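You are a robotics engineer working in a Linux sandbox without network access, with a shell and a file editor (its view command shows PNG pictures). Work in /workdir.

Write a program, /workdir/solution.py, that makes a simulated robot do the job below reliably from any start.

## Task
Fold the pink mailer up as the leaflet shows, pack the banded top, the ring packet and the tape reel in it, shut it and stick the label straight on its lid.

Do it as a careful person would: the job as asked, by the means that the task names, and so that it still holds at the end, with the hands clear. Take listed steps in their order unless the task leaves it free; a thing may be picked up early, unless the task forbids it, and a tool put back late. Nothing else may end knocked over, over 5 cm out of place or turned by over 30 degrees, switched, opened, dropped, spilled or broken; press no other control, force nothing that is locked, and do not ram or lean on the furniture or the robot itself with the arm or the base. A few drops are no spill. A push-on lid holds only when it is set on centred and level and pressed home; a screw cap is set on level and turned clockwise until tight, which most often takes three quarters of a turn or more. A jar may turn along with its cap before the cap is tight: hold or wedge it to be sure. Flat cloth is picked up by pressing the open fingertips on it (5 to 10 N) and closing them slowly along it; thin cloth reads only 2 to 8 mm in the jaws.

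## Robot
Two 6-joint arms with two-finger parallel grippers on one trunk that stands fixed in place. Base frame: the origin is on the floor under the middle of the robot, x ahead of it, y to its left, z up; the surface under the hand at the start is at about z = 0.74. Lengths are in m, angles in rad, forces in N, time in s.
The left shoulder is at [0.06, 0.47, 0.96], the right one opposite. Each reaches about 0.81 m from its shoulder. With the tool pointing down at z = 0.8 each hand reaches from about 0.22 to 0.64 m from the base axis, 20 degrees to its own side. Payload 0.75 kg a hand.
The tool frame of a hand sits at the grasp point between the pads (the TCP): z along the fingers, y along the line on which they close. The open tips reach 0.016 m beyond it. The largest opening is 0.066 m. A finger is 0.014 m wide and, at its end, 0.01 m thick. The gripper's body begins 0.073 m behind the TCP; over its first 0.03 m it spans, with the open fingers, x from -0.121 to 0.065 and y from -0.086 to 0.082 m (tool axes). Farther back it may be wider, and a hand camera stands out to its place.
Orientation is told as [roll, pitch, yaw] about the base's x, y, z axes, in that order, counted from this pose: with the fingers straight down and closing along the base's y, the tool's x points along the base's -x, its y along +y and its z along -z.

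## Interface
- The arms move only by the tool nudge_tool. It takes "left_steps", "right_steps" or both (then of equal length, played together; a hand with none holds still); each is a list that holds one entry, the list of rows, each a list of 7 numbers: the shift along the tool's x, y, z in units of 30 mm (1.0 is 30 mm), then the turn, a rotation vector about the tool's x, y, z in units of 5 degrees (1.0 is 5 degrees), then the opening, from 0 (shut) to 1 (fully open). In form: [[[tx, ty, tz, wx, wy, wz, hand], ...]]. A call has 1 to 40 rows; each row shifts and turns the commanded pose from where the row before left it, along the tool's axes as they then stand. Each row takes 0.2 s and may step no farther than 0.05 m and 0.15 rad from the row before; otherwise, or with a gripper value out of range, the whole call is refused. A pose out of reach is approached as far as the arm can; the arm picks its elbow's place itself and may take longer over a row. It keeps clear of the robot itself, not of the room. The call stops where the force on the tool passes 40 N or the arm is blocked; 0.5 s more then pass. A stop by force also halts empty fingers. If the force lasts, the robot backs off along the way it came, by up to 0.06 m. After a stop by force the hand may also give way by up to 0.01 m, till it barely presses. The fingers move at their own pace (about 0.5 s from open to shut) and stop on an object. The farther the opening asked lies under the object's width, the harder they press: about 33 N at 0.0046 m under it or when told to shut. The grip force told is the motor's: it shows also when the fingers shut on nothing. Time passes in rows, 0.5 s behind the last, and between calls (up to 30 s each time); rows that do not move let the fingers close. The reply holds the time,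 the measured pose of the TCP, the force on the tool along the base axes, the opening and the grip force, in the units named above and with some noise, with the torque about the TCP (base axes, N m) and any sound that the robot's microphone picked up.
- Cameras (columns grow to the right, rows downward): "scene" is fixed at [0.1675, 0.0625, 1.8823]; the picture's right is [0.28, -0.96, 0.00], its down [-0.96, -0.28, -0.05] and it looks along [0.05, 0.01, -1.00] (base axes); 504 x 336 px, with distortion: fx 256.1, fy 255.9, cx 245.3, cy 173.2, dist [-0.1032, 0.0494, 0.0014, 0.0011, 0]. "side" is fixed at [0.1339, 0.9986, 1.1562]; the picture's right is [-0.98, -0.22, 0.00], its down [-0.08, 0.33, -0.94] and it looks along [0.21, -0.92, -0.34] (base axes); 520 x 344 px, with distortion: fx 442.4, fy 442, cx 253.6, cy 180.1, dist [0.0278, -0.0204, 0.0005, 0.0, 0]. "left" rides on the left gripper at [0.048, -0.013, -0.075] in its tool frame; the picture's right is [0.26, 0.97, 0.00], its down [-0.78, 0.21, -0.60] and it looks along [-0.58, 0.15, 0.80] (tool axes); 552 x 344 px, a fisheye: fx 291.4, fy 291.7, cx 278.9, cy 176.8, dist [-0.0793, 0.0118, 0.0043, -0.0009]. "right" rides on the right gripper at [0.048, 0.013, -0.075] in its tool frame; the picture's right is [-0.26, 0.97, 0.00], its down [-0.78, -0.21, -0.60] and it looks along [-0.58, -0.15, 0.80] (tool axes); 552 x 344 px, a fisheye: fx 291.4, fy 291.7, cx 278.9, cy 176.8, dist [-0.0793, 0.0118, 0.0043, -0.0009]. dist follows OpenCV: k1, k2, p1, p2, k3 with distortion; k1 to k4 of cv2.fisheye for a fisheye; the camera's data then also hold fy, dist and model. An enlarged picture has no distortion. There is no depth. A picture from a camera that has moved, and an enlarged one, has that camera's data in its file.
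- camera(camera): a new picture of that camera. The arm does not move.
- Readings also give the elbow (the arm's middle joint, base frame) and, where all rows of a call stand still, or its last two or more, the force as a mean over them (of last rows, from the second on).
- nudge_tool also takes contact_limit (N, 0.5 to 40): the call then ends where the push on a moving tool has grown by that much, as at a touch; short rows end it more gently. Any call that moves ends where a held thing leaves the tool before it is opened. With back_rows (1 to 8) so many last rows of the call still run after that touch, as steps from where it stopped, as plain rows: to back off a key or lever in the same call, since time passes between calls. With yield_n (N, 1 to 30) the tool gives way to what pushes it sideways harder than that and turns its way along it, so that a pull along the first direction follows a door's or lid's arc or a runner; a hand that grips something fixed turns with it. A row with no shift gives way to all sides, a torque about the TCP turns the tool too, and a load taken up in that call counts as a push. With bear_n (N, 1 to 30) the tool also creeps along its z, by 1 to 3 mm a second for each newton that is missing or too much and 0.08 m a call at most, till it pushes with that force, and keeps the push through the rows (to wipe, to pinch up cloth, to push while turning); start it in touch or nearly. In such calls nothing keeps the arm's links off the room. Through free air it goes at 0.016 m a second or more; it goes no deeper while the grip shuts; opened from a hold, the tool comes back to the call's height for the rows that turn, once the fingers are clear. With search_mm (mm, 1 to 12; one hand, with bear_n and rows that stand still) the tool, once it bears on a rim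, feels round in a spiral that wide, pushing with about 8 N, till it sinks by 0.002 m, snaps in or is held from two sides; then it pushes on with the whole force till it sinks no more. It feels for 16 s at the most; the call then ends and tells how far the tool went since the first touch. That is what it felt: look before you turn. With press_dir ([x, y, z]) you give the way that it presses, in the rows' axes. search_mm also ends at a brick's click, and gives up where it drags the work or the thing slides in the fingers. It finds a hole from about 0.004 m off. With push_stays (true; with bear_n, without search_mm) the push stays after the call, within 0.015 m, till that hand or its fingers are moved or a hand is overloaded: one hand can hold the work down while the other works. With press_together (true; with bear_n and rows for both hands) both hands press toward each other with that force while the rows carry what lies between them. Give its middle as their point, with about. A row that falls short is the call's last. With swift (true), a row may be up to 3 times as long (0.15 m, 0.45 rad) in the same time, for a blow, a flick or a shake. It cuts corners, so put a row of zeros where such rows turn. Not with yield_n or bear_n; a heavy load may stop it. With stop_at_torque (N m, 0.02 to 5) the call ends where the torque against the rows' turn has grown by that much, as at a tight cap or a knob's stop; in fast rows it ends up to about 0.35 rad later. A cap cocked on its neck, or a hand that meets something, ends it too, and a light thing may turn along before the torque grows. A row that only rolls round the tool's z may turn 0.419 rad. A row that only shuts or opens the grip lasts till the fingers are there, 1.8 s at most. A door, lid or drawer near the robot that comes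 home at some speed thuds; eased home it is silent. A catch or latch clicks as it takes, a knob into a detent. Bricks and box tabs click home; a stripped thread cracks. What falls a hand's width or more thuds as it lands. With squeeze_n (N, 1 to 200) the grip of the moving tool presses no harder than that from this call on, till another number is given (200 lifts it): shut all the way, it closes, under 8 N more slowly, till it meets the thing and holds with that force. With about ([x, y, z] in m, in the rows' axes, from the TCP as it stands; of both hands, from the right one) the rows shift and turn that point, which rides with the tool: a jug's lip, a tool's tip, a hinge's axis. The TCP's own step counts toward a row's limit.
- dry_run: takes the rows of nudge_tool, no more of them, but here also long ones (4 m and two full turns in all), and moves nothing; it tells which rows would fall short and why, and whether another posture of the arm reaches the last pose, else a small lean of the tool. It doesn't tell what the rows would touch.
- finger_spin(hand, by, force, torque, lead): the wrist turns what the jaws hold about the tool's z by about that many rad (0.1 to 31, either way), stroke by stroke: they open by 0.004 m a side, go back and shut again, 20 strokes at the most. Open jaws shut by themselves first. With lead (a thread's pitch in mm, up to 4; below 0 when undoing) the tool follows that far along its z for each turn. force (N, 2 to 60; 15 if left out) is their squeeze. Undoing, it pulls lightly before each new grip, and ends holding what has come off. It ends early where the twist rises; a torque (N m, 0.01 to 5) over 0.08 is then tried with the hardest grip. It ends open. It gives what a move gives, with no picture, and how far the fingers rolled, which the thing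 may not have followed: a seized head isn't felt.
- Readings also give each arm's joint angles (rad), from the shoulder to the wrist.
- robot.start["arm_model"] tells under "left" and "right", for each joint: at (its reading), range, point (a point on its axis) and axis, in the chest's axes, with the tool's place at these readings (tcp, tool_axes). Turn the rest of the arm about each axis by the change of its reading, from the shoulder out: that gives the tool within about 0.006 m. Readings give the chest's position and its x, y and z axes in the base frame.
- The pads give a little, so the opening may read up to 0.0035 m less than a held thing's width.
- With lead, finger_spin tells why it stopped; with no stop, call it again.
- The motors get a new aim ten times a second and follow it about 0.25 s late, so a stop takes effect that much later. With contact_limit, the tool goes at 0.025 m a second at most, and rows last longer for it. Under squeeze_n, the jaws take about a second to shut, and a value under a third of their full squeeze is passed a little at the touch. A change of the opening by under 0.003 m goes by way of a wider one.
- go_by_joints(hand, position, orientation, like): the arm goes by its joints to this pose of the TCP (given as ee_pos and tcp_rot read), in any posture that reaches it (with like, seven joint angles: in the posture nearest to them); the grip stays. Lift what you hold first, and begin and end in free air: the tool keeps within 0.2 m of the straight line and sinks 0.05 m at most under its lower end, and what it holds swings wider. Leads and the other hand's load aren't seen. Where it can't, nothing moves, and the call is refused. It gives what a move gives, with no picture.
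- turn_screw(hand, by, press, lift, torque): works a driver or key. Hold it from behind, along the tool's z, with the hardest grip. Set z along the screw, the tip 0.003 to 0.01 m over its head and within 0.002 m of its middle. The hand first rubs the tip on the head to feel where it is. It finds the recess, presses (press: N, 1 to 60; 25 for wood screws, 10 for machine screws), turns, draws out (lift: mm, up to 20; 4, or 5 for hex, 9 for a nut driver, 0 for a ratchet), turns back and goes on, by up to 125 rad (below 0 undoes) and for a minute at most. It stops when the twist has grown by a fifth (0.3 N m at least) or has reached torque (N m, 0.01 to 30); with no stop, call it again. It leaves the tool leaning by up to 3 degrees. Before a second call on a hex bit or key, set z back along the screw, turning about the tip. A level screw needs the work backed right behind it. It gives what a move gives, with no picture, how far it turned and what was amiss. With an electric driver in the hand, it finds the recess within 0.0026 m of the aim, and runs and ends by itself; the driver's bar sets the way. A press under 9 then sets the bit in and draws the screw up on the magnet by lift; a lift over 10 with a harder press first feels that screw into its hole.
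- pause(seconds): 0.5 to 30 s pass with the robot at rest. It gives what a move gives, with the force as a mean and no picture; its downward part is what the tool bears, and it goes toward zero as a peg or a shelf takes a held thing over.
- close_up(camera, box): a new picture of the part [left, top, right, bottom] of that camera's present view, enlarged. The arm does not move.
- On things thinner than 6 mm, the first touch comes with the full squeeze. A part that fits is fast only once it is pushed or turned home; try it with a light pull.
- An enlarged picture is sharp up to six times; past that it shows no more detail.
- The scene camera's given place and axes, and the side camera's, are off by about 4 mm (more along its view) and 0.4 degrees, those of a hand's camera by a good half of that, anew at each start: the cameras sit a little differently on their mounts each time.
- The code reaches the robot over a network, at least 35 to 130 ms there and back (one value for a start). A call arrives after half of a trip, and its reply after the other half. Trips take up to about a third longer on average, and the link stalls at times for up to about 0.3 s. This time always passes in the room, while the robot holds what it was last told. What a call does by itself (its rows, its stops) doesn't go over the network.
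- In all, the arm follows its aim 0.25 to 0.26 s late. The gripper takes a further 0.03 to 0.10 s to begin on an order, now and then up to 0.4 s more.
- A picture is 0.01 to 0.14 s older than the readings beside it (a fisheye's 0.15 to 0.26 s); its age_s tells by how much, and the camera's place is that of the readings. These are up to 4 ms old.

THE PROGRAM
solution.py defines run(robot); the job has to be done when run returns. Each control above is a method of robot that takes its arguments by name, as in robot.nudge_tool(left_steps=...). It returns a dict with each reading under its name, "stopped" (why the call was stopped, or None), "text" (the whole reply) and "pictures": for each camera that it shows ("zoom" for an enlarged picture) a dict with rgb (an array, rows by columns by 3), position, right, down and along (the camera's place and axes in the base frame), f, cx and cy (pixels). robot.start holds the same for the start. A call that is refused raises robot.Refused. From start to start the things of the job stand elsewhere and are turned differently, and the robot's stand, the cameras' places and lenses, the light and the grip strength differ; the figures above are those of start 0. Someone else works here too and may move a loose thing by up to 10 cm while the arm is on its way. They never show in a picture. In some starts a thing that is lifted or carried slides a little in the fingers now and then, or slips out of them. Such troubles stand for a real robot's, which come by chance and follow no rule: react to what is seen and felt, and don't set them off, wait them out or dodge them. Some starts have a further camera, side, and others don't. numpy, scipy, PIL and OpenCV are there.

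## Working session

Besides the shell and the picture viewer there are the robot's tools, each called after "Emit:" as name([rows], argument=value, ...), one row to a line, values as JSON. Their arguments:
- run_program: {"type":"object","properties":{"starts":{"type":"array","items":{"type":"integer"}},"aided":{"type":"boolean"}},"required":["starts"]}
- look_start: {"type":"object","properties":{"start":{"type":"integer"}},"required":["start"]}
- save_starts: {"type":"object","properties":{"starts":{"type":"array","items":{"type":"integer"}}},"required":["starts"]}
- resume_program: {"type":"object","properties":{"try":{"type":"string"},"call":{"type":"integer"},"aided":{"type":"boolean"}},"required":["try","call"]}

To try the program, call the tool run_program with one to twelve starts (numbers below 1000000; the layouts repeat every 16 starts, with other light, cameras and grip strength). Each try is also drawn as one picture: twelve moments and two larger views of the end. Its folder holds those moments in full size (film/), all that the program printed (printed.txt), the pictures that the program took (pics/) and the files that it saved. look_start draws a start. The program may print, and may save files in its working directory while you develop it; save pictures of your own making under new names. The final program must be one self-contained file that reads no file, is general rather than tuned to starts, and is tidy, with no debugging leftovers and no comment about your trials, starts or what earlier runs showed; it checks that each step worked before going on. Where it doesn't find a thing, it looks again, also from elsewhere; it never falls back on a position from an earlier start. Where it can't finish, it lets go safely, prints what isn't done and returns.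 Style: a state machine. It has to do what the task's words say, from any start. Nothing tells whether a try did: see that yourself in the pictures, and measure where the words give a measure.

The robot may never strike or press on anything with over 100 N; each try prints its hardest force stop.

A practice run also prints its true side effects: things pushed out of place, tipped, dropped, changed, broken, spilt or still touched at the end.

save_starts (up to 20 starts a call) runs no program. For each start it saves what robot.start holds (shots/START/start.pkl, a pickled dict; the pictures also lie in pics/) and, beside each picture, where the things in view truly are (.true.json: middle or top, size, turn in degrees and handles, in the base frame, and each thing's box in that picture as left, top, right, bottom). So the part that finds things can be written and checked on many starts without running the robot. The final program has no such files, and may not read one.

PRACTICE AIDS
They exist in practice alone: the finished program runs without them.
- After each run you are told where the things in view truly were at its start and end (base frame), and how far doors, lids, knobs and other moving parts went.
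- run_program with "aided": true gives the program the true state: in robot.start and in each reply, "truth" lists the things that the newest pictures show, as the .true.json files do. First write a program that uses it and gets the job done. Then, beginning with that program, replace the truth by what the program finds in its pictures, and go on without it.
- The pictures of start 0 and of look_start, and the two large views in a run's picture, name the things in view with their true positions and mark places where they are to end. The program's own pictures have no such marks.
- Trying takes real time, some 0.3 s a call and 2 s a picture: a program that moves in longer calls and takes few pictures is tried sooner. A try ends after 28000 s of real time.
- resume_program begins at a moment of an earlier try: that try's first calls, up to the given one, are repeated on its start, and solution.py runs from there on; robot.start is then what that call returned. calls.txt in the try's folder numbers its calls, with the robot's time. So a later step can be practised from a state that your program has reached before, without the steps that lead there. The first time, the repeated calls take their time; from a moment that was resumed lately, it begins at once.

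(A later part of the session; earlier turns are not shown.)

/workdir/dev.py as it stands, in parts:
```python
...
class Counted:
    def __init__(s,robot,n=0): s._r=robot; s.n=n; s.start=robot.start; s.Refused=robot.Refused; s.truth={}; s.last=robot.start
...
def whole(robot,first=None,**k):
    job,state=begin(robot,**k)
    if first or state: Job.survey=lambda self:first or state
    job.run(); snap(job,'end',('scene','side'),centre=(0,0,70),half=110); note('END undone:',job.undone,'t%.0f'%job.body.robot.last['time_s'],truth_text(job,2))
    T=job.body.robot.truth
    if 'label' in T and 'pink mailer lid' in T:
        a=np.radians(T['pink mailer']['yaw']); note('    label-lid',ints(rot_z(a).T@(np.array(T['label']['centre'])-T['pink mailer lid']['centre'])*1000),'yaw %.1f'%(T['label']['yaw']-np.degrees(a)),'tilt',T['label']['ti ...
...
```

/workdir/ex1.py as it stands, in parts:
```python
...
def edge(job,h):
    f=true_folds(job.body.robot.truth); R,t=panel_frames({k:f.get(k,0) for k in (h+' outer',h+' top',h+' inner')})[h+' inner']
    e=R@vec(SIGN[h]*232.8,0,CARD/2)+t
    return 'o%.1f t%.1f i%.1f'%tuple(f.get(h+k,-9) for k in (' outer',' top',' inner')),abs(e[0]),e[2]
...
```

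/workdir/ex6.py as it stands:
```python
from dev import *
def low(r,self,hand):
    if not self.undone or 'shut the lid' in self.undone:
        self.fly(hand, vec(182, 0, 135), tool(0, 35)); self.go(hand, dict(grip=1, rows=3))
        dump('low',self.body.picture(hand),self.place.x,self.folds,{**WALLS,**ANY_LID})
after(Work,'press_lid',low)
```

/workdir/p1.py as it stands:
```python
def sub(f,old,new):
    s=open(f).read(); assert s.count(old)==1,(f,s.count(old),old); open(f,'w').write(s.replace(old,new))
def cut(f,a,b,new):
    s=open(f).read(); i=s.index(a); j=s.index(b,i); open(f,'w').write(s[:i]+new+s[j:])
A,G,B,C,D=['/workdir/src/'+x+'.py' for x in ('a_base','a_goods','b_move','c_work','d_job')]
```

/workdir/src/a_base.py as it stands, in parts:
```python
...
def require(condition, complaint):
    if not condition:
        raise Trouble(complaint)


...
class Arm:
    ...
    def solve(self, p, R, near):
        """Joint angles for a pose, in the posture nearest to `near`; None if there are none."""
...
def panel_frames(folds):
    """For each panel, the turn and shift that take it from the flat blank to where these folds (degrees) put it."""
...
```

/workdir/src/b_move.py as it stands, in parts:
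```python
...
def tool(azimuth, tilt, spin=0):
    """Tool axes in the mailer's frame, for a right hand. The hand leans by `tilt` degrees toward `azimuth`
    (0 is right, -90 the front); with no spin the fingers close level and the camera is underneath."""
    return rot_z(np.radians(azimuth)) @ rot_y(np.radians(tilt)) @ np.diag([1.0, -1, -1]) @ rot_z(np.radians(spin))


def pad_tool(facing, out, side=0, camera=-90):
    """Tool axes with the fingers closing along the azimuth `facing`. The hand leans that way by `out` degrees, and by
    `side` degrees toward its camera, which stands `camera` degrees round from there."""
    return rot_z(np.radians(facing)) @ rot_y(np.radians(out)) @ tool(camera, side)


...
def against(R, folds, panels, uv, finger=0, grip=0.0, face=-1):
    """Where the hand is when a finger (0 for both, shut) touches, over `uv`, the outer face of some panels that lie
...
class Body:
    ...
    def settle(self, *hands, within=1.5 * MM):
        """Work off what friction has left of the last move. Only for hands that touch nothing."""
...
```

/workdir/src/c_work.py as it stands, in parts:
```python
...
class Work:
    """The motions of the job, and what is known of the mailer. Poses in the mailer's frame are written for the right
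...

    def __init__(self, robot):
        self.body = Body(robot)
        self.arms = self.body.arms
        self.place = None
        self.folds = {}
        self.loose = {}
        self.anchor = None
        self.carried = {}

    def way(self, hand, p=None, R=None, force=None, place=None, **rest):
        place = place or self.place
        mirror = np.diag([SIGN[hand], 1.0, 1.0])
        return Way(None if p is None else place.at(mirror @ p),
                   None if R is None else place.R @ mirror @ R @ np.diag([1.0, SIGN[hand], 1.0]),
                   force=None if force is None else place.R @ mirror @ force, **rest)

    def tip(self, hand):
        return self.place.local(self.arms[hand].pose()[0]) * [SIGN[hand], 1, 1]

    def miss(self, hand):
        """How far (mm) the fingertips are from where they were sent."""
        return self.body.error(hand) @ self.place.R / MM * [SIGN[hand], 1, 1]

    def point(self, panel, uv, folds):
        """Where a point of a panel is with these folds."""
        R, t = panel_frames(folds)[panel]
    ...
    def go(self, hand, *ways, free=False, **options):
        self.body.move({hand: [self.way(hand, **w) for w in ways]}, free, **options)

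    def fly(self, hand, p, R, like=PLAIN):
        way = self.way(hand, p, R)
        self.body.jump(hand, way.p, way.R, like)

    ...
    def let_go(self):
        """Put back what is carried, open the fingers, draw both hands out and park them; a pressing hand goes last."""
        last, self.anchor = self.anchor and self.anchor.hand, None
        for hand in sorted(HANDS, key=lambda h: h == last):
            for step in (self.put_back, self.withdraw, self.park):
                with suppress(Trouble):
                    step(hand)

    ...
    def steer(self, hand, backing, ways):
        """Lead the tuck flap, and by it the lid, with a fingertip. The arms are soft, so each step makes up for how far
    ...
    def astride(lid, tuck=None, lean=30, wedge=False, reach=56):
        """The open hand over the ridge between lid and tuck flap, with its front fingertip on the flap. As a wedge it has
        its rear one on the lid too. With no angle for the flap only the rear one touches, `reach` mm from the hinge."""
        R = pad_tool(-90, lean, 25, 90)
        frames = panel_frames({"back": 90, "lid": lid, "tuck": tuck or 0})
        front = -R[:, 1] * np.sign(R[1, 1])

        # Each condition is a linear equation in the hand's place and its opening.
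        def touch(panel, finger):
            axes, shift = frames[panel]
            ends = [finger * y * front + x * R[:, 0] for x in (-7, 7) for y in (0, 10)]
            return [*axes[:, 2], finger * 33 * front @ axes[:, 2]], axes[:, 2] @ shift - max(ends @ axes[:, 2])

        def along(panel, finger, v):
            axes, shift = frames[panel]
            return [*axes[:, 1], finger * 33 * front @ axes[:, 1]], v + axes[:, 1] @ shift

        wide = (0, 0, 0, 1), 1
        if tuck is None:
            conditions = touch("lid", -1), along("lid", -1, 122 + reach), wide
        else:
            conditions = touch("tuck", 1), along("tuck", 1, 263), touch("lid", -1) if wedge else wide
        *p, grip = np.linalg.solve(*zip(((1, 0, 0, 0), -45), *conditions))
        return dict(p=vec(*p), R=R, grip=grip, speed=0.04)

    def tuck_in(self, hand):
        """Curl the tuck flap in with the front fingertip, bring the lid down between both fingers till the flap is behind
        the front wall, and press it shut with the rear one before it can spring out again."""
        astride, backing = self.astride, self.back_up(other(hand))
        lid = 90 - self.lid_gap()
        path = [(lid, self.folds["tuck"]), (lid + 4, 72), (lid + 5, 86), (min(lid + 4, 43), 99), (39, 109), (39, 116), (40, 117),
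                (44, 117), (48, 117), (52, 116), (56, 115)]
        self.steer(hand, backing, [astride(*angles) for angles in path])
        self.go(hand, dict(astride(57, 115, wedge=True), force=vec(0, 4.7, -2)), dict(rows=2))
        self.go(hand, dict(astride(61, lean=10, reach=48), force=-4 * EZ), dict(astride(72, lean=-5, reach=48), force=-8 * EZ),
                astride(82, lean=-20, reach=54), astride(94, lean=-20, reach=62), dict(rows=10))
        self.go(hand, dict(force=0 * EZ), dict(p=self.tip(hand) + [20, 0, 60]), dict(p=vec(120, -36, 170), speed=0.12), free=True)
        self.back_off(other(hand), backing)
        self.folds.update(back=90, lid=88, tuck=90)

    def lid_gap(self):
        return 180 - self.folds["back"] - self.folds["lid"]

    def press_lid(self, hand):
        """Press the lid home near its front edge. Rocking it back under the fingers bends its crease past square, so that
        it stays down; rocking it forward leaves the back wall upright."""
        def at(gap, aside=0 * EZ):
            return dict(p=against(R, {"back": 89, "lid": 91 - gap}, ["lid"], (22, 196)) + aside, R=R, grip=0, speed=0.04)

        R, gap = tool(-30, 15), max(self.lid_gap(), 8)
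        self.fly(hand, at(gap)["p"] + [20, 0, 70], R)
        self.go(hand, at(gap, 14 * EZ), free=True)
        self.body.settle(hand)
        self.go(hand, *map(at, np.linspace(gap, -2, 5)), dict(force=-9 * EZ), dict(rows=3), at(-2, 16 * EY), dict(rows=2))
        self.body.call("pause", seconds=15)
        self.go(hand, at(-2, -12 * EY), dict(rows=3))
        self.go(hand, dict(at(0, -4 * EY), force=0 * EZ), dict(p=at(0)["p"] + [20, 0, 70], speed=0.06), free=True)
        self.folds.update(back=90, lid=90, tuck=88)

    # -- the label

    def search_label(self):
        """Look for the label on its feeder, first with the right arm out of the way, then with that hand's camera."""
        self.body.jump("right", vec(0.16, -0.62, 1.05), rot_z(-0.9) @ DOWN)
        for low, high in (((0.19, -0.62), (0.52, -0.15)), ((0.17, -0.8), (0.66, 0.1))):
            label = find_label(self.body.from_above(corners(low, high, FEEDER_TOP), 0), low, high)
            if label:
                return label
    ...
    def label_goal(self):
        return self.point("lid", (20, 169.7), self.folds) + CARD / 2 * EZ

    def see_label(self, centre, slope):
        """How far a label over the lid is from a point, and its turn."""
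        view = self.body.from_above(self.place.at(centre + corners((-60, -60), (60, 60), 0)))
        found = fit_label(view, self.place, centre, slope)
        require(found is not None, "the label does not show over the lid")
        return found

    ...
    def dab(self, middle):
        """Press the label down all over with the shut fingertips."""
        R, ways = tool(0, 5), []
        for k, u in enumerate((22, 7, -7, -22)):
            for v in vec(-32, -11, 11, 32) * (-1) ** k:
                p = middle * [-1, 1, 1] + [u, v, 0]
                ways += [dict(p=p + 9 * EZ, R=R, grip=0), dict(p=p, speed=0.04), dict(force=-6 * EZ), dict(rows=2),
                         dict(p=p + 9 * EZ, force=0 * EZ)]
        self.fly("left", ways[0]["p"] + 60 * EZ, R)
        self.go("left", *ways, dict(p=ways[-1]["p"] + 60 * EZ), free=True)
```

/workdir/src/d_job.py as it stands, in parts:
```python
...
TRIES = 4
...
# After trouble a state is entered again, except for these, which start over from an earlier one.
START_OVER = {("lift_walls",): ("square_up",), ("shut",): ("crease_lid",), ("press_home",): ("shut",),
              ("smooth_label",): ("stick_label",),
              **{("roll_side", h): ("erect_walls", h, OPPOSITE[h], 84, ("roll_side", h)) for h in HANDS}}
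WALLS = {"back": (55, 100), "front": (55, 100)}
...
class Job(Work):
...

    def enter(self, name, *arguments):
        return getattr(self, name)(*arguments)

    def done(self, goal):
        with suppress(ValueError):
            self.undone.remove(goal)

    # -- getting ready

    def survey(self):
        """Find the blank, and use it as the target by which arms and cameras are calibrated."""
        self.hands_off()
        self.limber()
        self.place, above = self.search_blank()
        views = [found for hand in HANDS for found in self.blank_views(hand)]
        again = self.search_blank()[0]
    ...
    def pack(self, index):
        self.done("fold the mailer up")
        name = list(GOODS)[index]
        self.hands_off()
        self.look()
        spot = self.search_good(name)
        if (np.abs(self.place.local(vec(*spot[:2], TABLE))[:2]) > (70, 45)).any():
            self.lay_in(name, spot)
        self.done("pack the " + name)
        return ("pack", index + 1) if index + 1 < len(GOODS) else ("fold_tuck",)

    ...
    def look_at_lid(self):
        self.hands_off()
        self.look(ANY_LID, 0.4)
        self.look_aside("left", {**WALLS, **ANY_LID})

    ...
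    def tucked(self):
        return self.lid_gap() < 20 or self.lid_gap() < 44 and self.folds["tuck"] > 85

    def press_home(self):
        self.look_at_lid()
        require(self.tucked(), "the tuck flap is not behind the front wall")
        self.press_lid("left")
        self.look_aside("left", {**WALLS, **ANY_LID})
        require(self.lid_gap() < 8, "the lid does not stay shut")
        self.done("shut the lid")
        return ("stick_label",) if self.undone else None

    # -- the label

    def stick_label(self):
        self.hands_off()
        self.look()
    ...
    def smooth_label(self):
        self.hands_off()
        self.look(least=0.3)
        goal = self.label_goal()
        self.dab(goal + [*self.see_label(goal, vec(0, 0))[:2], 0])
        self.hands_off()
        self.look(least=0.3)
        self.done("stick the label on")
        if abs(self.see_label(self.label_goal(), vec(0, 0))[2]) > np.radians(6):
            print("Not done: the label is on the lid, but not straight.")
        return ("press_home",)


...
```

```bash
cd /workdir && for d in runs/111_start*; do echo "## $d $(grep END $d/notes.txt | cut -c1-120)"; grep -E "press_lid|lay_label|dab" $d/trace.txt | grep -v " >" | sed -E 's/(LBE|LFE|RBE|RFE|LI|LO|LT|RI|RO|RT|LW|RW)[0-9]+ //g' | awk '{b=""; for(i=1;i<=NF;i++){if($i~/^B[0-9]/)b=$i}; if(b!="" && b!=pb) print substr($0,1,200); if(b!="")pb=b}'; done 2>&1 | head -60; sed -n '/def row_to/,/^    def [a-z]*(self)/p' src/a_base.py | head -50
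```

```text
## runs/111_start100 END undone: [] t1182 LBE89 LFE89 LI87 LW92 LO90 LT92 RT90 | box(0,-2,1) y-0.7 t0
560 t1070 press_lid<press_home: L(-2,-1,140) e(-2,-1,-4) F(-1,-1,2) w0 | B88 F90 Lid52 Tk108 | box(1,-2,1) y-1.2 t0 
568 t1081 press_lid<press_home: L(-2,-25,73) e(-2,-1,-5) F(-3,-3,10) w0 | B90 F89 Lid92 Tk87 | box(1,-3,1) y-1.2 t0 
602 t1136 lay_label<stick_label: L(-7,4,133) e(2,1,3) F(1,1,-5) w46 R(122,-28,131) e(-2,-2,1) F(-4,2,-7) w10 | B91 Lid92 Tk88 | box(0,-1,1) y-0.6 t0 top(-1,5,11) y78 t0 packet(1,2,28) y167 t0 reel(1,6
## runs/111_start101 END undone: [] t1060 LBE89 LFE89 LI86 LW92 LO90 LT94 Lid96 | box(-6,-8,1) y0.7 t0
479 t950 press_lid<press_home: L(-1,-4,139) e(-1,-1,-2) F(-7,-5,0) w0 | B91 F90 Lid51 Tk111 | box(-6,-7,1) y0.5 t0 
527 t1039 dab<smooth_label: L(14,-36,72) e(-1,-2,-1) F(-3,-2,11) w0 | B88 F84 Lid94 Tk85 | box(-4,-5,1) y0.8 t0 top(0,2,11) y-90 t0 packet(-4,0,28) y-180 t0 reel(-2,0,44) y-148 t0 label(18,-3,74) y-90
529 t1056 dab<smooth_label: L(45,-34,84) e(1,0,2) F(1,1,-5) w0 | B87 F84 Lid96 Tk84 | box(-1,-4,1) y0.8 t0 top(3,4,11) y-90 t0 packet(-1,1,28) y-180 t0 reel(0,1,44) y-148 t0 label(21,0,74) y-90 t3
## runs/111_start102 END undone: ['shut the lid', 'stick the label on'] t1110 LBE89 LFE89 LI85 LW93 LO90 LT94 Tk69 | box(4,-1,1) y-1.0 t0
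## runs/111_start103 END undone: [] t1095 LBE89 LFE89 LI85 LW92 LO90 LT94 RT82 | box(-5,-1,1) y0.6 t0
494 t983 press_lid<press_home: L(-2,-5,137) e(-2,-1,-3) F(-6,-7,0) w0 | B91 F90 Lid54 Tk111 | box(-5,-1,1) y0.4 t0 
537 t1065 dab<smooth_label: L(-2,32,75) e(-2,0,2) F(-4,-4,15) w0 | B89 Lid94 Tk85 | box(-4,0,1) y0.5 t0 top(-5,4,11) y83 t0 packet(-3,5,28) y171 t0 reel(-4,3,44) y-123 t0 label(19,5,74) y-99 t3
538 t1074 dab<smooth_label: L(15,-33,72) e(0,-1,-1) F(-6,-5,10) w0 | B87 F84 Lid96 Tk83 | box(-3,1,1) y0.5 t0 top(-5,5,11) y83 t0 packet(-2,6,28) y171 t0 reel(-3,4,44) y-124 t0 label(20,8,74) y-99 t3
539 t1082 dab<smooth_label: L(27,33,77) e(-3,1,-1) F(0,0,-3) w0 | B84 F84 Lid98 Tk80 | box(-2,2,1) y0.5 t0 top(-3,6,11) y83 t0 packet(0,7,28) y171 t0 reel(-2,5,44) y-123 t0 label(22,12,74) y-99 t3
## runs/111_start104 END undone: ['shut the lid', 'stick the label on'] t1134 LBE89 LFE90 LI86 LW91 LO90 LT94 Tk70 | box(-2,-4,1) y0.2 t0
## runs/111_start105 END undone: ['shut the lid', 'stick the label on'] t1184 LBE89 LFE90 LI88 LW91 LO90 LT92 Lid38 Tk68 | box(3,-7,1) y0.2 t
## runs/111_start106 END undone: [] t1188 LBE89 LFE89 LI86 LW90 LO90 LT94 | box(-4,2,1) y-0.2 t0
558 t1076 press_lid<press_home: L(-2,-12,127) e(-2,-2,-4) F(-2,-3,3) w0 | B91 F84 Lid60 Tk105 | box(-3,2,1) y0.9 t0 
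607 t1159 dab<smooth_label: L(-2,34,73) e(-2,0,-1) F(-4,-8,13) w0 | B89 Lid94 Tk86 | box(-3,4,2) y-0.1 t0 top(-5,8,12) y-108 t0 packet(-1,12,28) y162 t0 reel(-2,7,44) y-135 t0 label(20,8,74) y-109 t3
608 t1168 dab<smooth_label: L(14,-31,70) e(-1,-1,-4) F(-3,-3,6) w0 | B87 F84 Lid96 Tk83 | box(-4,3,1) y-0.1 t0 top(-5,7,11) y-108 t0 packet(-1,12,28) y162 t0 reel(-2,6,44) y-135 t0 label(20,10,74) y-1
609 t1176 dab<smooth_label: L(27,35,78) e(-2,1,-1) F(9,14,-2) w0 | B84 F84 Lid93 Tk85 | box(-4,2,1) y-0.1 t0 top(-6,7,11) y-108 t0 packet(-2,12,28) y162 t0 reel(-3,6,44) y-135 t0 label(19,13,78) y-109
## runs/111_start107 END undone: [] t1227 LBE89 LFE89 LI86 LW94 LO90 LT93 RT92 | box(0,-2,1) y-0.2 t0
568 t1118 press_lid<press_home: L(-1,-9,133) e(-1,-1,-2) F(-7,-4,1) w0 | B91 F84 Lid56 Tk105 | box(2,-4,1) y-0.0 t0 
614 t1206 dab<smooth_label: L(15,-29,72) e(-1,0,-2) F(-3,-2,12) w0 | B90 F84 Lid92 Tk87 | box(4,-1,1) y-0.7 t0 top(8,5,11) y-94 t0 packet(5,7,28) y176 t0 reel(6,6,44) y-106 t0 label(24,4,74) y-93 t3
616 t1224 dab<smooth_label: L(46,-29,85) e(2,0,2) F(0,0,-5) w0 | B89 F84 Lid94 Tk86 | box(6,2,1) y-0.7 t0 top(11,6,11) y-94 t0 packet(7,8,28) y175 t0 reel(9,7,44) y-106 t0 label(27,7,74) y-93 t3
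## runs/111_start96 END undone: [] t1122 LBE89 LFE89 LI94 LW90 LO90 LT86 | box(-3,6,1) y0.3 t0
526 t1016 press_lid<press_home: L(-1,-1,141) e(-1,0,-2) F(-2,-1,3) w0 | B91 F86 Lid51 Tk107 | box(-5,6,1) y0.5 t0 
568 t1092 dab<smooth_label: L(0,34,75) e(-1,-1,2) F(-8,-8,17) w0 | B90 Lid92 Tk87 | box(-4,7,2) y0.3 t0 top(-7,12,11) y-97 t0 packet(-5,17,28) y-7 t0 reel(-2,20,44) y-122 t0 label(19,8,74) y-97 t3
570 t1110 dab<smooth_label: L(30,35,80) e(0,0,2) F(2,1,-3) w0 | B89 F86 Lid83 Tk95 | box(1,10,1) y0.3 t0 top(-2,14,11) y-97 t0 packet(-1,20,28) y-7 t0 reel(3,23,44) y-122 t0 label(23,14,82) y-97 t7
571 t1118 dab<smooth_label: L(45,-28,84) e(0,0,1) F(1,1,-5) w0 | B90 F86 Lid90 Tk90 | box(3,10,1) y0.3 t0 top(0,15,11) y-97 t0 packet(1,20,28) y-7 t0 reel(4,23,44) y-123 t0 label(25,12,76) y-97 t0
## runs/111_start97 END undone: ['shut the lid', 'stick the label on'] t1169 LBE89 LFE90 LI94 LW90 LO90 LT86 Tk69 | box(6,0,1) y-1.2 t0
## runs/111_start98 END undone: [] t1169 LBE89 LFE90 LI86 LW93 LO90 LT93 RT84 | box(4,0,1) y-0.0 t0
541 t1056 press_lid<press_home: L(-2,-12,129) e(-2,-1,-2) F(-5,-3,1) w0 | B91 F84 Lid60 Tk104 | box(3,-1,1) y0.3 t0 
## runs/111_start99 END undone: [] t1146 LBE89 LFE89 LI85 LW93 LO90 LT94 RT92 | box(4,-9,1) y-0.5 t0
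509 t1031 press_lid<press_home: L(-1,-19,115) e(-1,0,-1) F(-7,-6,0) w0 | B91 F84 Lid72 Tk102 | box(4,-7,1) y-0.6 t0 
557 t1116 dab<smooth_label: L(-1,31,76) e(0,-2,2) F(-4,-4,16) w0 | B90 Lid93 Tk87 | box(5,-4,1) y-1.1 t0 top(3,4,11) y-97 t0 packet(7,1,28) y171 t0 reel(3,2,44) y-132 t0 label(24,0,74) y-98 t3
558 t1125 dab<smooth_label: L(14,-30,73) e(-1,0,-1) F(2,1,15) w0 | B87 F84 Lid96 Tk83 | box(6,-4,1) y-1.1 t0 top(5,3,11) y-97 t0 packet(8,0,28) y172 t0 reel(4,1,44) y-132 t0 label(26,3,74) y-98 t3
559 t1134 dab<smooth_label: L(28,33,78) e(-1,0,-1) F(6,5,-3) w0 | B85 F84 Lid93 Tk85 | box(9,-2,1) y-1.1 t0 top(7,5,11) y-97 t0 packet(11,3,28) y172 t0 reel(6,3,44) y-132 t0 label(29,8,77) y-97 t2
560 t1142 dab<smooth_label: L(43,-30,83) e(0,0,0) F(1,0,-5) w0 | B84 F84 Lid92 Tk86 | box(11,-5,1) y-3.1 t0 top(9,1,11) y-99 t0 packet(13,-1,28) y170 t0 reel(8,-1,44) y-134 t0 label(31,5,79) y-99 t4
    def row_to(self, q, grip, force):
        """The row that brings the joints to q and pushes with `force`, with sag and friction allowed for."""
        step = q - self.aim
        self.lean = np.clip(self.lean + step / 0.002, -1, 1)
        self.travel = np.where(self.travel * step < 0, 0, self.travel) + step
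        p, _, points, axes = self.chain(q)
        push = (np.cross(p - points, force) * axes).sum(1) / self.STIFFNESS
        command = q - self.offset - self.trail(q, self.lean) - self.bias + push
        p0, R0 = self.chain(self.command, self.TO_TCP)[:2]
        p1, R1 = self.chain(command, self.TO_TCP)[:2]
        self.aim, self.command, self.grip, self.force = q, command, grip, force
        return [*(R0.T @ (p1 - p0) / 0.03), *(np.degrees(turn_of(R0.T @ R1)) / 5), float(grip)]


# ---------------------------------------------------------------- pictures

class View:
    """A picture with the place of its camera."""

    def __init__(self, picture):
        self.data = {k: v for k, v in picture.items() if k != "rgb"}
        self.rgb = picture["rgb"]
        u, _, vt = np.linalg.svd(np.array([picture["right"], picture["down"], picture["along"]]).T)
        self.R, self.t = u @ vt, np.array(picture["position"])
        self.told = self.R, self.t
        smooth = cv2.GaussianBlur(self.rgb.astype(np.float32), (0, 0), 0.7)
        self.light = smooth.mean(2)
        self.pink = (smooth[..., 0] - smooth[..., 1]) / (self.light + 20)
        self.dark = 0.47 * np.percentile(self.light, 88)
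        bright = self.light > self.dark
        excess = self.pink - np.percentile(self.pink[self.light > 1.6 * self.dark], 20)
        pink = excess > np.interp(self.light / self.dark, [0.9, 1.2, 1.7], [0.25, 0.16, 0.085])
        self.evidence = np.where(pink, 1.0, -1.0 * bright).astype(np.float32)
        self.blocked = np.zeros_like(self.evidence)

    def project(self, P, R=None, t=None):
        X = (np.asarray(P) - (self.t if t is None else t)) @ (self.R if R is None else R)
        d, k = self.data, self.data.get("dist")
        if d.get("model") == "fisheye":
            r = np.hypot(X[..., 0], X[..., 1]) + 1e-12
            a = np.minimum(np.arctan2(r, X[..., 2]), 1.4)
            s = a * (1 + k[0] * a ** 2 + k[1] * a ** 4 + k[2] * a ** 6 + k[3] * a ** 8) / r
            x, y = X[..., 0] * s, X[..., 1] * s
        else:
            z = np.maximum(X[..., 2], 1e-3)
            x, y = X[..., 0] / z, X[..., 1] / z
            if d.get("model") == "radial":
                r2 = x * x + y * y
                s = 1 + k[0] * r2 + k[1] * r2 ** 2 + k[4] * r2 ** 3
                x, y = (x * s + 2 * k[2] * x * y + k[3] * (r2 + 2 * x * x),
```

```bash
cd /workdir && rm -rf old112 && cp -r src old112 && python - <<'EOF'
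from p1 import *
sub(C,'''        wide = (0, 0, 0, 1), 1
        if tuck is None:
            conditions = touch("lid", -1), along("lid", -1, 122 + reach), wide
        else:
            conditions = touch("tuck", 1), along("tuck", 1, 263), touch("lid", -1) if wedge else wide
        *p, grip = np.linalg.solve(*zip(((1, 0, 0, 0), -45), *conditions))
        return dict(p=vec(*p), R=R, grip=grip, speed=0.04)
''','''        if tuck is None:
            conditions = touch("lid", -1), along("lid", -1, 122 + reach)
        else:
            conditions = touch("tuck", 1), touch("lid", -1) if wedge else along("tuck", 1, 263)
        return dict(p=np.linalg.solve(*zip((EX, -45), *conditions)), R=R, grip=grip, speed=0.04)
''')
sub(C,'''        R = pad_tool(-90, lean, 25, 90)
        frames = panel_frames({"back": 90, "lid": lid, "tuck": tuck or 0})
        front = -R[:, 1] * np.sign(R[1, 1])

        # Each condition is a linear equation in the hand's place and its opening.
        def touch(panel, finger):
            axes, shift = frames[panel]
            ends = [finger * y * front + x * R[:, 0] for x in (-7, 7) for y in (0, 10)]
            return [*axes[:, 2], finger * 33 * front @ axes[:, 2]], axes[:, 2] @ shift - max(ends @ axes[:, 2])

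        def along(panel, finger, v):
            axes, shift = frames[panel]
            return [*axes[:, 1], finger * 33 * front @ axes[:, 1]], v + axes[:, 1] @ shift
''','''        R, grip = pad_tool(-90, lean, 25, 90), 0.73 if wedge else 1
        frames = panel_frames({"back": 90, "lid": lid, "tuck": tuck or 0})
        front = -R[:, 1] * np.sign(R[1, 1])

        # Each condition is a linear equation in the hand's place.
        def touch(panel, finger):
            axes, shift = frames[panel]
            ends = [finger * (33 * grip + y) * front + x * R[:, 0] for x in (-7, 7) for y in (0, 10)]
            return axes[:, 2], axes[:, 2] @ shift - max(ends @ axes[:, 2])

        def along(panel, finger, v):
            axes, shift = frames[panel]
            return axes[:, 1], v + axes[:, 1] @ (shift - finger * 33 * grip * front)
''')
sub(C,'''        path = [(lid, self.folds["tuck"]), (lid + 4, 72), (lid + 5, 86), (min(lid + 4, 43), 99), (39, 109), (39, 116), (40, 117),
                (44, 117), (48, 117), (52, 116), (56, 115)]
        self.steer(hand, backing, [astride(*angles) for angles in path])
        self.go(hand, dict(astride(57, 115, wedge=True), force=vec(0, 4.7, -2)), dict(rows=2))
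''','''        curl = [(lid, self.folds["tuck"]), (lid + 4, 72), (lid + 5, 86), (min(lid + 4, 43), 99), (39, 109), (39, 116), (40, 117)]
        descent = [(44, 116), (47, 117), (51, 117), (55, 116), (58, 115)]
        self.steer(hand, backing, [astride(*a) for a in curl] + [astride(*a, wedge=True) for a in descent])
''')
cut(C,'    def press_lid(self, hand):','    # -- the label','''    def press_lid(self, hand):
        """Press the lid home near its front edge."""
        def at(gap, rise=0):
            return dict(p=against(R, {"back": 89, "lid": 91 - gap}, ["lid"], (0, 196)) + rise * EZ, R=R, grip=0, speed=0.04)

        R, gap = tool(-30, 15), max(self.lid_gap(), 5)
        self.fly(hand, at(gap)["p"] + [20, 0, 70], R)
        self.go(hand, at(gap, 14), free=True)
        self.body.settle(hand)
        self.go(hand, *map(at, np.linspace(gap, 0, 5)), dict(force=-8 * EZ), dict(rows=35))
        self.go(hand, dict(force=0 * EZ), dict(p=at(0)["p"] + [20, 0, 70], speed=0.06), free=True)
        self.folds.update(lid=180 - self.folds["back"], tuck=88)

''')
sub(C,'''dict(p=p, speed=0.04), dict(force=-6 * EZ), dict(rows=2),
                         dict(p=p + 9 * EZ, force=0 * EZ)]''','''dict(p=p, speed=0.04), dict(p=p - 2.5 * EY, force=-6 * EZ),
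                         dict(rows=2), dict(p=p + 9 * EZ, force=0 * EZ)]''')
sub(C,'''        """Press the label down all over with the shut fingertips."""''','''        """Press the label down all over with the shut fingertips, a little forward so that the back wall stays upright."""''')
cut(D,'    def press_home(self):','    # -- the label','''    def press_home(self):
        """See that the lid is right down, and press it if it is not."""
        self.goals["shut the lid"] = False
        self.look_at_lid()
        require(self.tucked(), "the tuck flap is not behind the front wall")
        for _ in range(2):
            if self.lid_gap() > 7:
                self.press_lid("left")
                self.look_at_lid()
        self.goals["shut the lid"] = self.lid_gap() < 12
        return None if self.goals["stick the label on"] else ("stick_label",)

''')
cut(D,'    def __init__(self, robot):','    # -- getting ready','''    def __init__(self, robot):
        super().__init__(robot)
        self.goals = dict.fromkeys(["fold the mailer up", *("pack the " + name for name in GOODS), "shut the lid",
                                    "stick the label on", "get the label straight"], False)
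        self.least_x = self.feeder = self.line = None

    def run(self):
        state, troubles = ("survey",), Counter()
        while state:
            try:
                state = self.enter(*state)
            except (Trouble, ValueError) as trouble:
                self.let_go()
                troubles[state] += 1
                if troubles[state] == TRIES:
                    print("Stopped: %s." % trouble)
                    break
                state = START_OVER.get(state, state)
        undone = [goal for goal, reached in self.goals.items() if not reached]
        print("Not done: %s." % "; ".join(undone) if undone else "The mailer is packed, shut and labelled.")

    def enter(self, name, *arguments):
        return getattr(self, name)(*arguments)

''')
sub(D,'''        self.done("fold the mailer up")''','''        self.goals["fold the mailer up"] = True''')
sub(D,'''        self.done("pack the " + name)''','''        self.goals["pack the " + name] = True''')
sub(D,'''        self.done("stick the label on")
        if abs(self.see_label(self.label_goal(), vec(0, 0))[2]) > np.radians(6):
            print("Not done: the label is on the lid, but not straight.")
''','''        askew = abs(self.see_label(self.label_goal(), vec(0, 0))[2])
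        self.goals.update({"stick the label on": True, "get the label straight": askew < np.radians(6)})
''')
EOF
grep -n "undone" dev.py rehearse.py ex6.py stub.py; cat stub.py; sed -n 1,70p dev.py; sed -n 83,130p dev.py
python - <<'EOF'
import sys; sys.path.insert(0,'/workdir')
from dev import *
W=Work.astride
for a in ((39,116),(40,117)): print(a,W(*a)['p'])
for a in [(44, 116), (47, 117), (51, 117), (55, 116), (58, 115)]: w=W(*a,wedge=True); print(a,w['p'],w['grip']*66)
for a,l,r in((61,10,48),(72,-5,48),(82,-20,54),(94,-20,62)): w=W(a,lean=l,reach=r); f=-w['R'][:,1]*np.sign(w['R'][1,1]); print(a,w['p'],'front',w['p']+33*f,'rear',w['p']-33*f)
EOF
```

```text
dev.py:116:    job.run(); snap(job,'end',('scene','side'),centre=(0,0,70),half=110); note('END undone:',job.undone,'t%.0f'%job.body.robot.last['time_s'],truth_text(job,2))
ex6.py:3:    if not self.undone or 'shut the lid' in self.undone:
import sys; sys.path.insert(0,'/workdir')
from dev import whole
def run(robot): whole(robot, snaps=('tuck_in',))
# development harness: loads src/*.py into one module and hooks notes, traces, checkpoints and snapshots in from outside
import sys,types,glob,pickle,os,json,traceback,time
def load():
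    m=types.ModuleType('job'); sys.modules['job']=m
    for f in sorted(glob.glob('/workdir/src/*.py')): exec(compile(open(f).read(),f,'exec'),m.__dict__)
    return m
J=load(); globals().update({k:v for k,v in J.__dict__.items() if not k.startswith('__') and k!='run'})
np.set_printoptions(precision=3,suppress=True,linewidth=200)
G=types.SimpleNamespace(job=None,sn=0,snaps=(),stop=None,has_side=True,notes=None,side=None)
def note(*a): print(*a,file=G.notes or sys.stdout)
def short(n): return n.replace('pink mailer ','').replace(' wall top',' top').replace(' wall','').replace('tuck flap','tuck').replace('lid wing','wing')
def abbr(n): return {'lid':'Lid','tuck':'Tk'}.get(n) or ''.join(w[0] for w in n.split()).upper()
def true_folds(T): return {short(n):t['now'] for n,t in T.items() if 'now' in t}
def ints(x): return '('+','.join(str(int(round(v))) for v in x)+')'
def truth_text(job,since=1):
    r=job.body.robot; T=r.truth
    s=' '.join('%s%d'%(abbr(short(n)),round(t['now'])) for n,t in sorted(T.items()) if t['n']>r.n-since and 'now' in t and abs(t['now'])>2.5)
    m=T.get('pink mailer')
    if m and m['n']>r.n-since and job.place is not None: s+=' | box%s y%.1f t%s'%(ints(job.place.local(m['centre'])),m['yaw']+90-np.degrees(job.place.x[2]),m['tilt'])
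    return s
def hands_text(job):
    if job.place is None: return ''
    return ' '.join('%s%s e%s F%s w%.0f'%(h[0].upper(),ints(job.place.local(a.pose()[0])),ints(job.body.error(h)@job.place.R/MM),ints(a.load@job.place.R),a.width/MM) for h,a in job.arms.items() if a.pose()[0][2]<1.0)
def caller():
    return '<'.join([f.name for f in traceback.extract_stack() if f.filename.endswith(('c_work.py','d_job.py')) and f.name not in('go','go2','fly','run','enter','<genexpr>','<listcomp>')][::-1][:2])
class Counted:
    def __init__(s,robot,n=0): s._r=robot; s.n=n; s.start=robot.start; s.Refused=robot.Refused; s.truth={}; s.last=robot.start
    def __getattr__(s,k):
        f=getattr(s._r,k)
        def g(**a):
            s.n+=1
            try: r=f(**a)
            except s.Refused as e: note('  [%d] REFUSED'%s.n,k,str(e)[:150]); raise
            for t in r.get('truth',[]):
                o=s.truth.get(t['name']); s.truth[t['name']]=dict(t,n=s.n)
                if o and 'mailer' not in t['name'] and np.linalg.norm(np.subtract(o['centre'],t['centre']))>0.012 and not G.job.carried and not any(w in caller() for w in('pick','peel','lay_')): note('  [%d] MOVED'%s.n,t['name'],o['centre'],o['n'],t['centre'],t['yaw'],t['tilt'])
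            for l in r['text'].split('\n'):
                if 'heard' in l or 'fall short' in l or 'out of reach' in l: note('  [%d] %s %s'%(s.n,caller(),l[:200]))
            rows=max([len(a[k][0]) for k in('left_steps','right_steps') if k in a] or [0])
            if k=='nudge_tool' and not r['stopped'] and r['time_s']-s.last['time_s']<0.2*rows+0.3: note('  [%d] SHORT'%s.n,rows)
            if r['stopped']: note('  [%d] STOP'%s.n,caller(),r['stopped'][:160])
            if 'left_joint angles' in r: s.last=r
            return r
        return g
def after(cls,name,fn):
    old=getattr(cls,name)
    def new(*a,**k):
        r=old(*a,**k); fn(r,*a,**k); return r
    setattr(cls,name,new)
def trace(r,body,name,**a):
    job=G.job; n=body.robot.n
    if name in('nudge_tool','go_by_joints','pause'):
        other_things=' '.join('%s%s y%d t%d'%(k.split()[-1],ints(job.place.local(t['centre'])),round(t['yaw']),round(t['tilt'])) for k,t in body.robot.truth.items() if t['n']==n and k in(*GOODS,'label') and job.place is not None and any(w in caller() for w in('pick','lay_','peel','dab','aside')))
        with open('trace.txt','a') as o: o.write('%d t%.0f %s%s: %s | %s %s\n'%(n,r['time_s'],'>'*(name=='go_by_joints'),caller(),hands_text(job),truth_text(job),other_things))
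        if name=='nudge_tool' and any(w==caller().split('<')[0] for w in G.snaps): snap(job,caller().split('<')[0])
def snap(job,tag,cams=('side',),centre=(0,20,70),half=150):
    b=job.body; G.sn+=1
    if job.place is None: return
    for c in [c for c in cams if c!='side' or G.has_side] or ['scene']:
        if c=='side':
            if G.side is None: G.side=b.picture('side')
            v=G.side; P=job.place.at(centre); q=v.project(P); h=half*MM*v.data['f']/np.linalg.norm(P-v.t)
            v=b.picture('side',[max(0,q[0]-1.5*h),max(0,q[1]-h),min(519,q[0]+1.5*h),min(343,q[1]+h)])
        elif c=='scene': v=b.from_above(job.place.at(np.array(centre)+np.array([[1,1,0],[-1,1,0],[1,-1,0],[-1,-1,0]])*half*0.8))
        else: v=b.picture(c)
        cv2.imwrite(f's{b.robot.n:03d}_{tag}_{c}.png',v.rgb[:,:,::-1])
def dump(tag,view,*rest):
    job=G.job; r=job.body.robot
    pickle.dump((dict(view.data,rgb=view.rgb),view.R,view.t,view.camera,[h for hand,a in job.arms.items() if hand!=view.camera for h in a.hulls()],{k:t for k,t in r.truth.items()},r.n,*rest),open(f'v{r.n:03d}_{tag}.pkl','wb'))
def undump(f):
    enter=Job.enter
    def entered(job,*state):
        r=job.body.robot; job.body.robot=None
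        pickle.dump((r.n,r.last['time_s'],r.last['left_joint angles']+r.last['right_joint angles'],state,job),open('ck%03d_%s.pkl'%(r.n,state[0]),'wb')); job.body.robot=r
        note('== [%d] t%.0f'%(r.n,r.last['time_s']),*[s for s in state if not isinstance(s,tuple)])
        if G.stop and G.stop(state): return None
        try: return enter(job,*state)
        except Exception as e:
            note('  [%d] TROUBLE'%r.n,repr(e)[:200],caller_of(e)); note('     ',hands_text(job),'|',truth_text(job,3)); snap(job,'trouble',('scene','side'),half=230)
            if not isinstance(e,Trouble): note(traceback.format_exc()[-600:])
            raise
    Job.enter=entered
def caller_of(e): return '<'.join(['%s:%d'%(f.name,f.lineno) for f in traceback.extract_tb(e.__traceback__) if f.filename.endswith(('c_work.py','d_job.py')) and f.name not in('go','fly','enter')][::-1][:3])
def restore(robot):
    best=[]
    for f in sorted(glob.glob('/workdir/runs/*/ck[0-9]*.pkl'),key=os.path.getmtime,reverse=True)[:3000]:
        if os.path.dirname(f)==os.getcwd() or os.path.basename(os.path.dirname(f)).split('_')[1]!=os.getcwd().split('_')[-1] and 'start' in os.getcwd(): continue
        try: n,t,q,state,job=pickle.load(open(f,'rb'))
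        except Exception: continue
        d=np.abs(np.array(q)-(robot.start['left_joint angles']+robot.start['right_joint angles'])).max()
        if abs(t-robot.start["time_s"])<(60 if G.match else 5) and d<(0.3 if G.match else 0.03) and (G.match is None or G.match in f): best.append((round(abs(t-robot.start['time_s'])+100*d,2),f,n,state,job))
    if not best: raise Exception('no checkpoint at %s'%robot.start['time_s'])
    _,f,n,state,job=min(best,key=lambda b:b[:2]); job.body.robot=Counted(robot,n); note('restored',f,os.getcwd()); return job,state
def begin(robot,snaps=(),stop=None,match=None):
    G.notes=open('notes.txt','w',buffering=1); G.snaps,G.stop,G.match=snaps,stop,match; hook()
    if robot.start['time_s']>1:
        job,state=restore(robot); G.has_side=getattr(job,'has_side',True)
    else:
        job,state=Job(Counted(robot)),None; job.has_side=G.has_side='side' in robot.start['pictures']
    G.job=job; return job,state
def whole(robot,first=None,**k):
    job,state=begin(robot,**k)
    if first or state: Job.survey=lambda self:first or state
    job.run(); snap(job,'end',('scene','side'),centre=(0,0,70),half=110); note('END undone:',job.undone,'t%.0f'%job.body.robot.last['time_s'],truth_text(job,2))
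    T=job.body.robot.truth
    if 'label' in T and 'pink mailer lid' in T:
        a=np.radians(T['pink mailer']['yaw']); note('    label-lid',ints(rot_z(a).T@(np.array(T['label']['centre'])-T['pink mailer lid']['centre'])*1000),'yaw %.1f'%(T['label']['yaw']-np.degrees(a)),'tilt',T['label']['tilt'],T['label'].get('foot_top_z'))
def overlay(v,place,folds,scale=1):
    im=cv2.resize(v.rgb[:,:,::-1].copy(),None,fx=scale,fy=scale,interpolation=cv2.INTER_CUBIC)
    for q in v.project(rim_points(place,folds,v.t)):
        if abs(q).max()<3000: cv2.circle(im,tuple(np.round((q+0.5)*scale-0.5).astype(int).tolist()),1 if scale>1 else 0,(0,255,0),-1)
    return im
(39, 116) [-45.     -5.003 125.133]
(40, 117) [-45.     -4.824 123.284]
(44, 116) [-45.    -15.998 111.182] 48.18
(47, 117) [-45.    -16.112 106.797] 48.18
(51, 117) [-45.    -16.881 102.062] 48.18
(55, 116) [-45.    -18.113  98.065] 48.18
(58, 115) [-45.    -19.068  95.232] 48.18
61 [-45.    -23.536  95.185] front [-45.    -56.035  89.455] rear [-45.      8.962 100.915]
72 [-45.    -28.027  96.223] front [-45.    -60.901  99.099] rear [-45.      4.847  93.346]
82 [-45.    -34.406  99.585] front [-45.    -65.416 110.872] rear [-45.     -3.396  88.299]
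94 [-45.    -44.226  89.626] front [-45.    -75.236 100.913] rear [-45.    -13.216  78.339]
```

```bash
cd /workdir && python - <<'EOF'
from p1 import *
sub(D,'''("press_home",): ("shut",),
              ("smooth_label",): ("stick_label",),
''','''("press_home",): ("shut",),
''')
sub('dev.py','job.undone','[g for g,r in job.goals.items() if not r]')
EOF
cat > solution.py <<'EOF'
import sys; sys.path.insert(0,'/workdir')
from dev import whole
def run(robot): whole(robot)
EOF
time python rehearse.py 2>&1 | tail -5
```

```text
ok 0.25 -0.05 -0.33
    enter_fork<tip_blank right [ 0.58  1.16  0.87 -1.88 -0.87  2.78] reach 0.572
ok 0.25 0.07 -0.215
ok 0.18 0.07 -0.215
ok 0.2 0.0 -0.378
real	0m24.919s
user	0m24.806s
sys	0m0.268s
```

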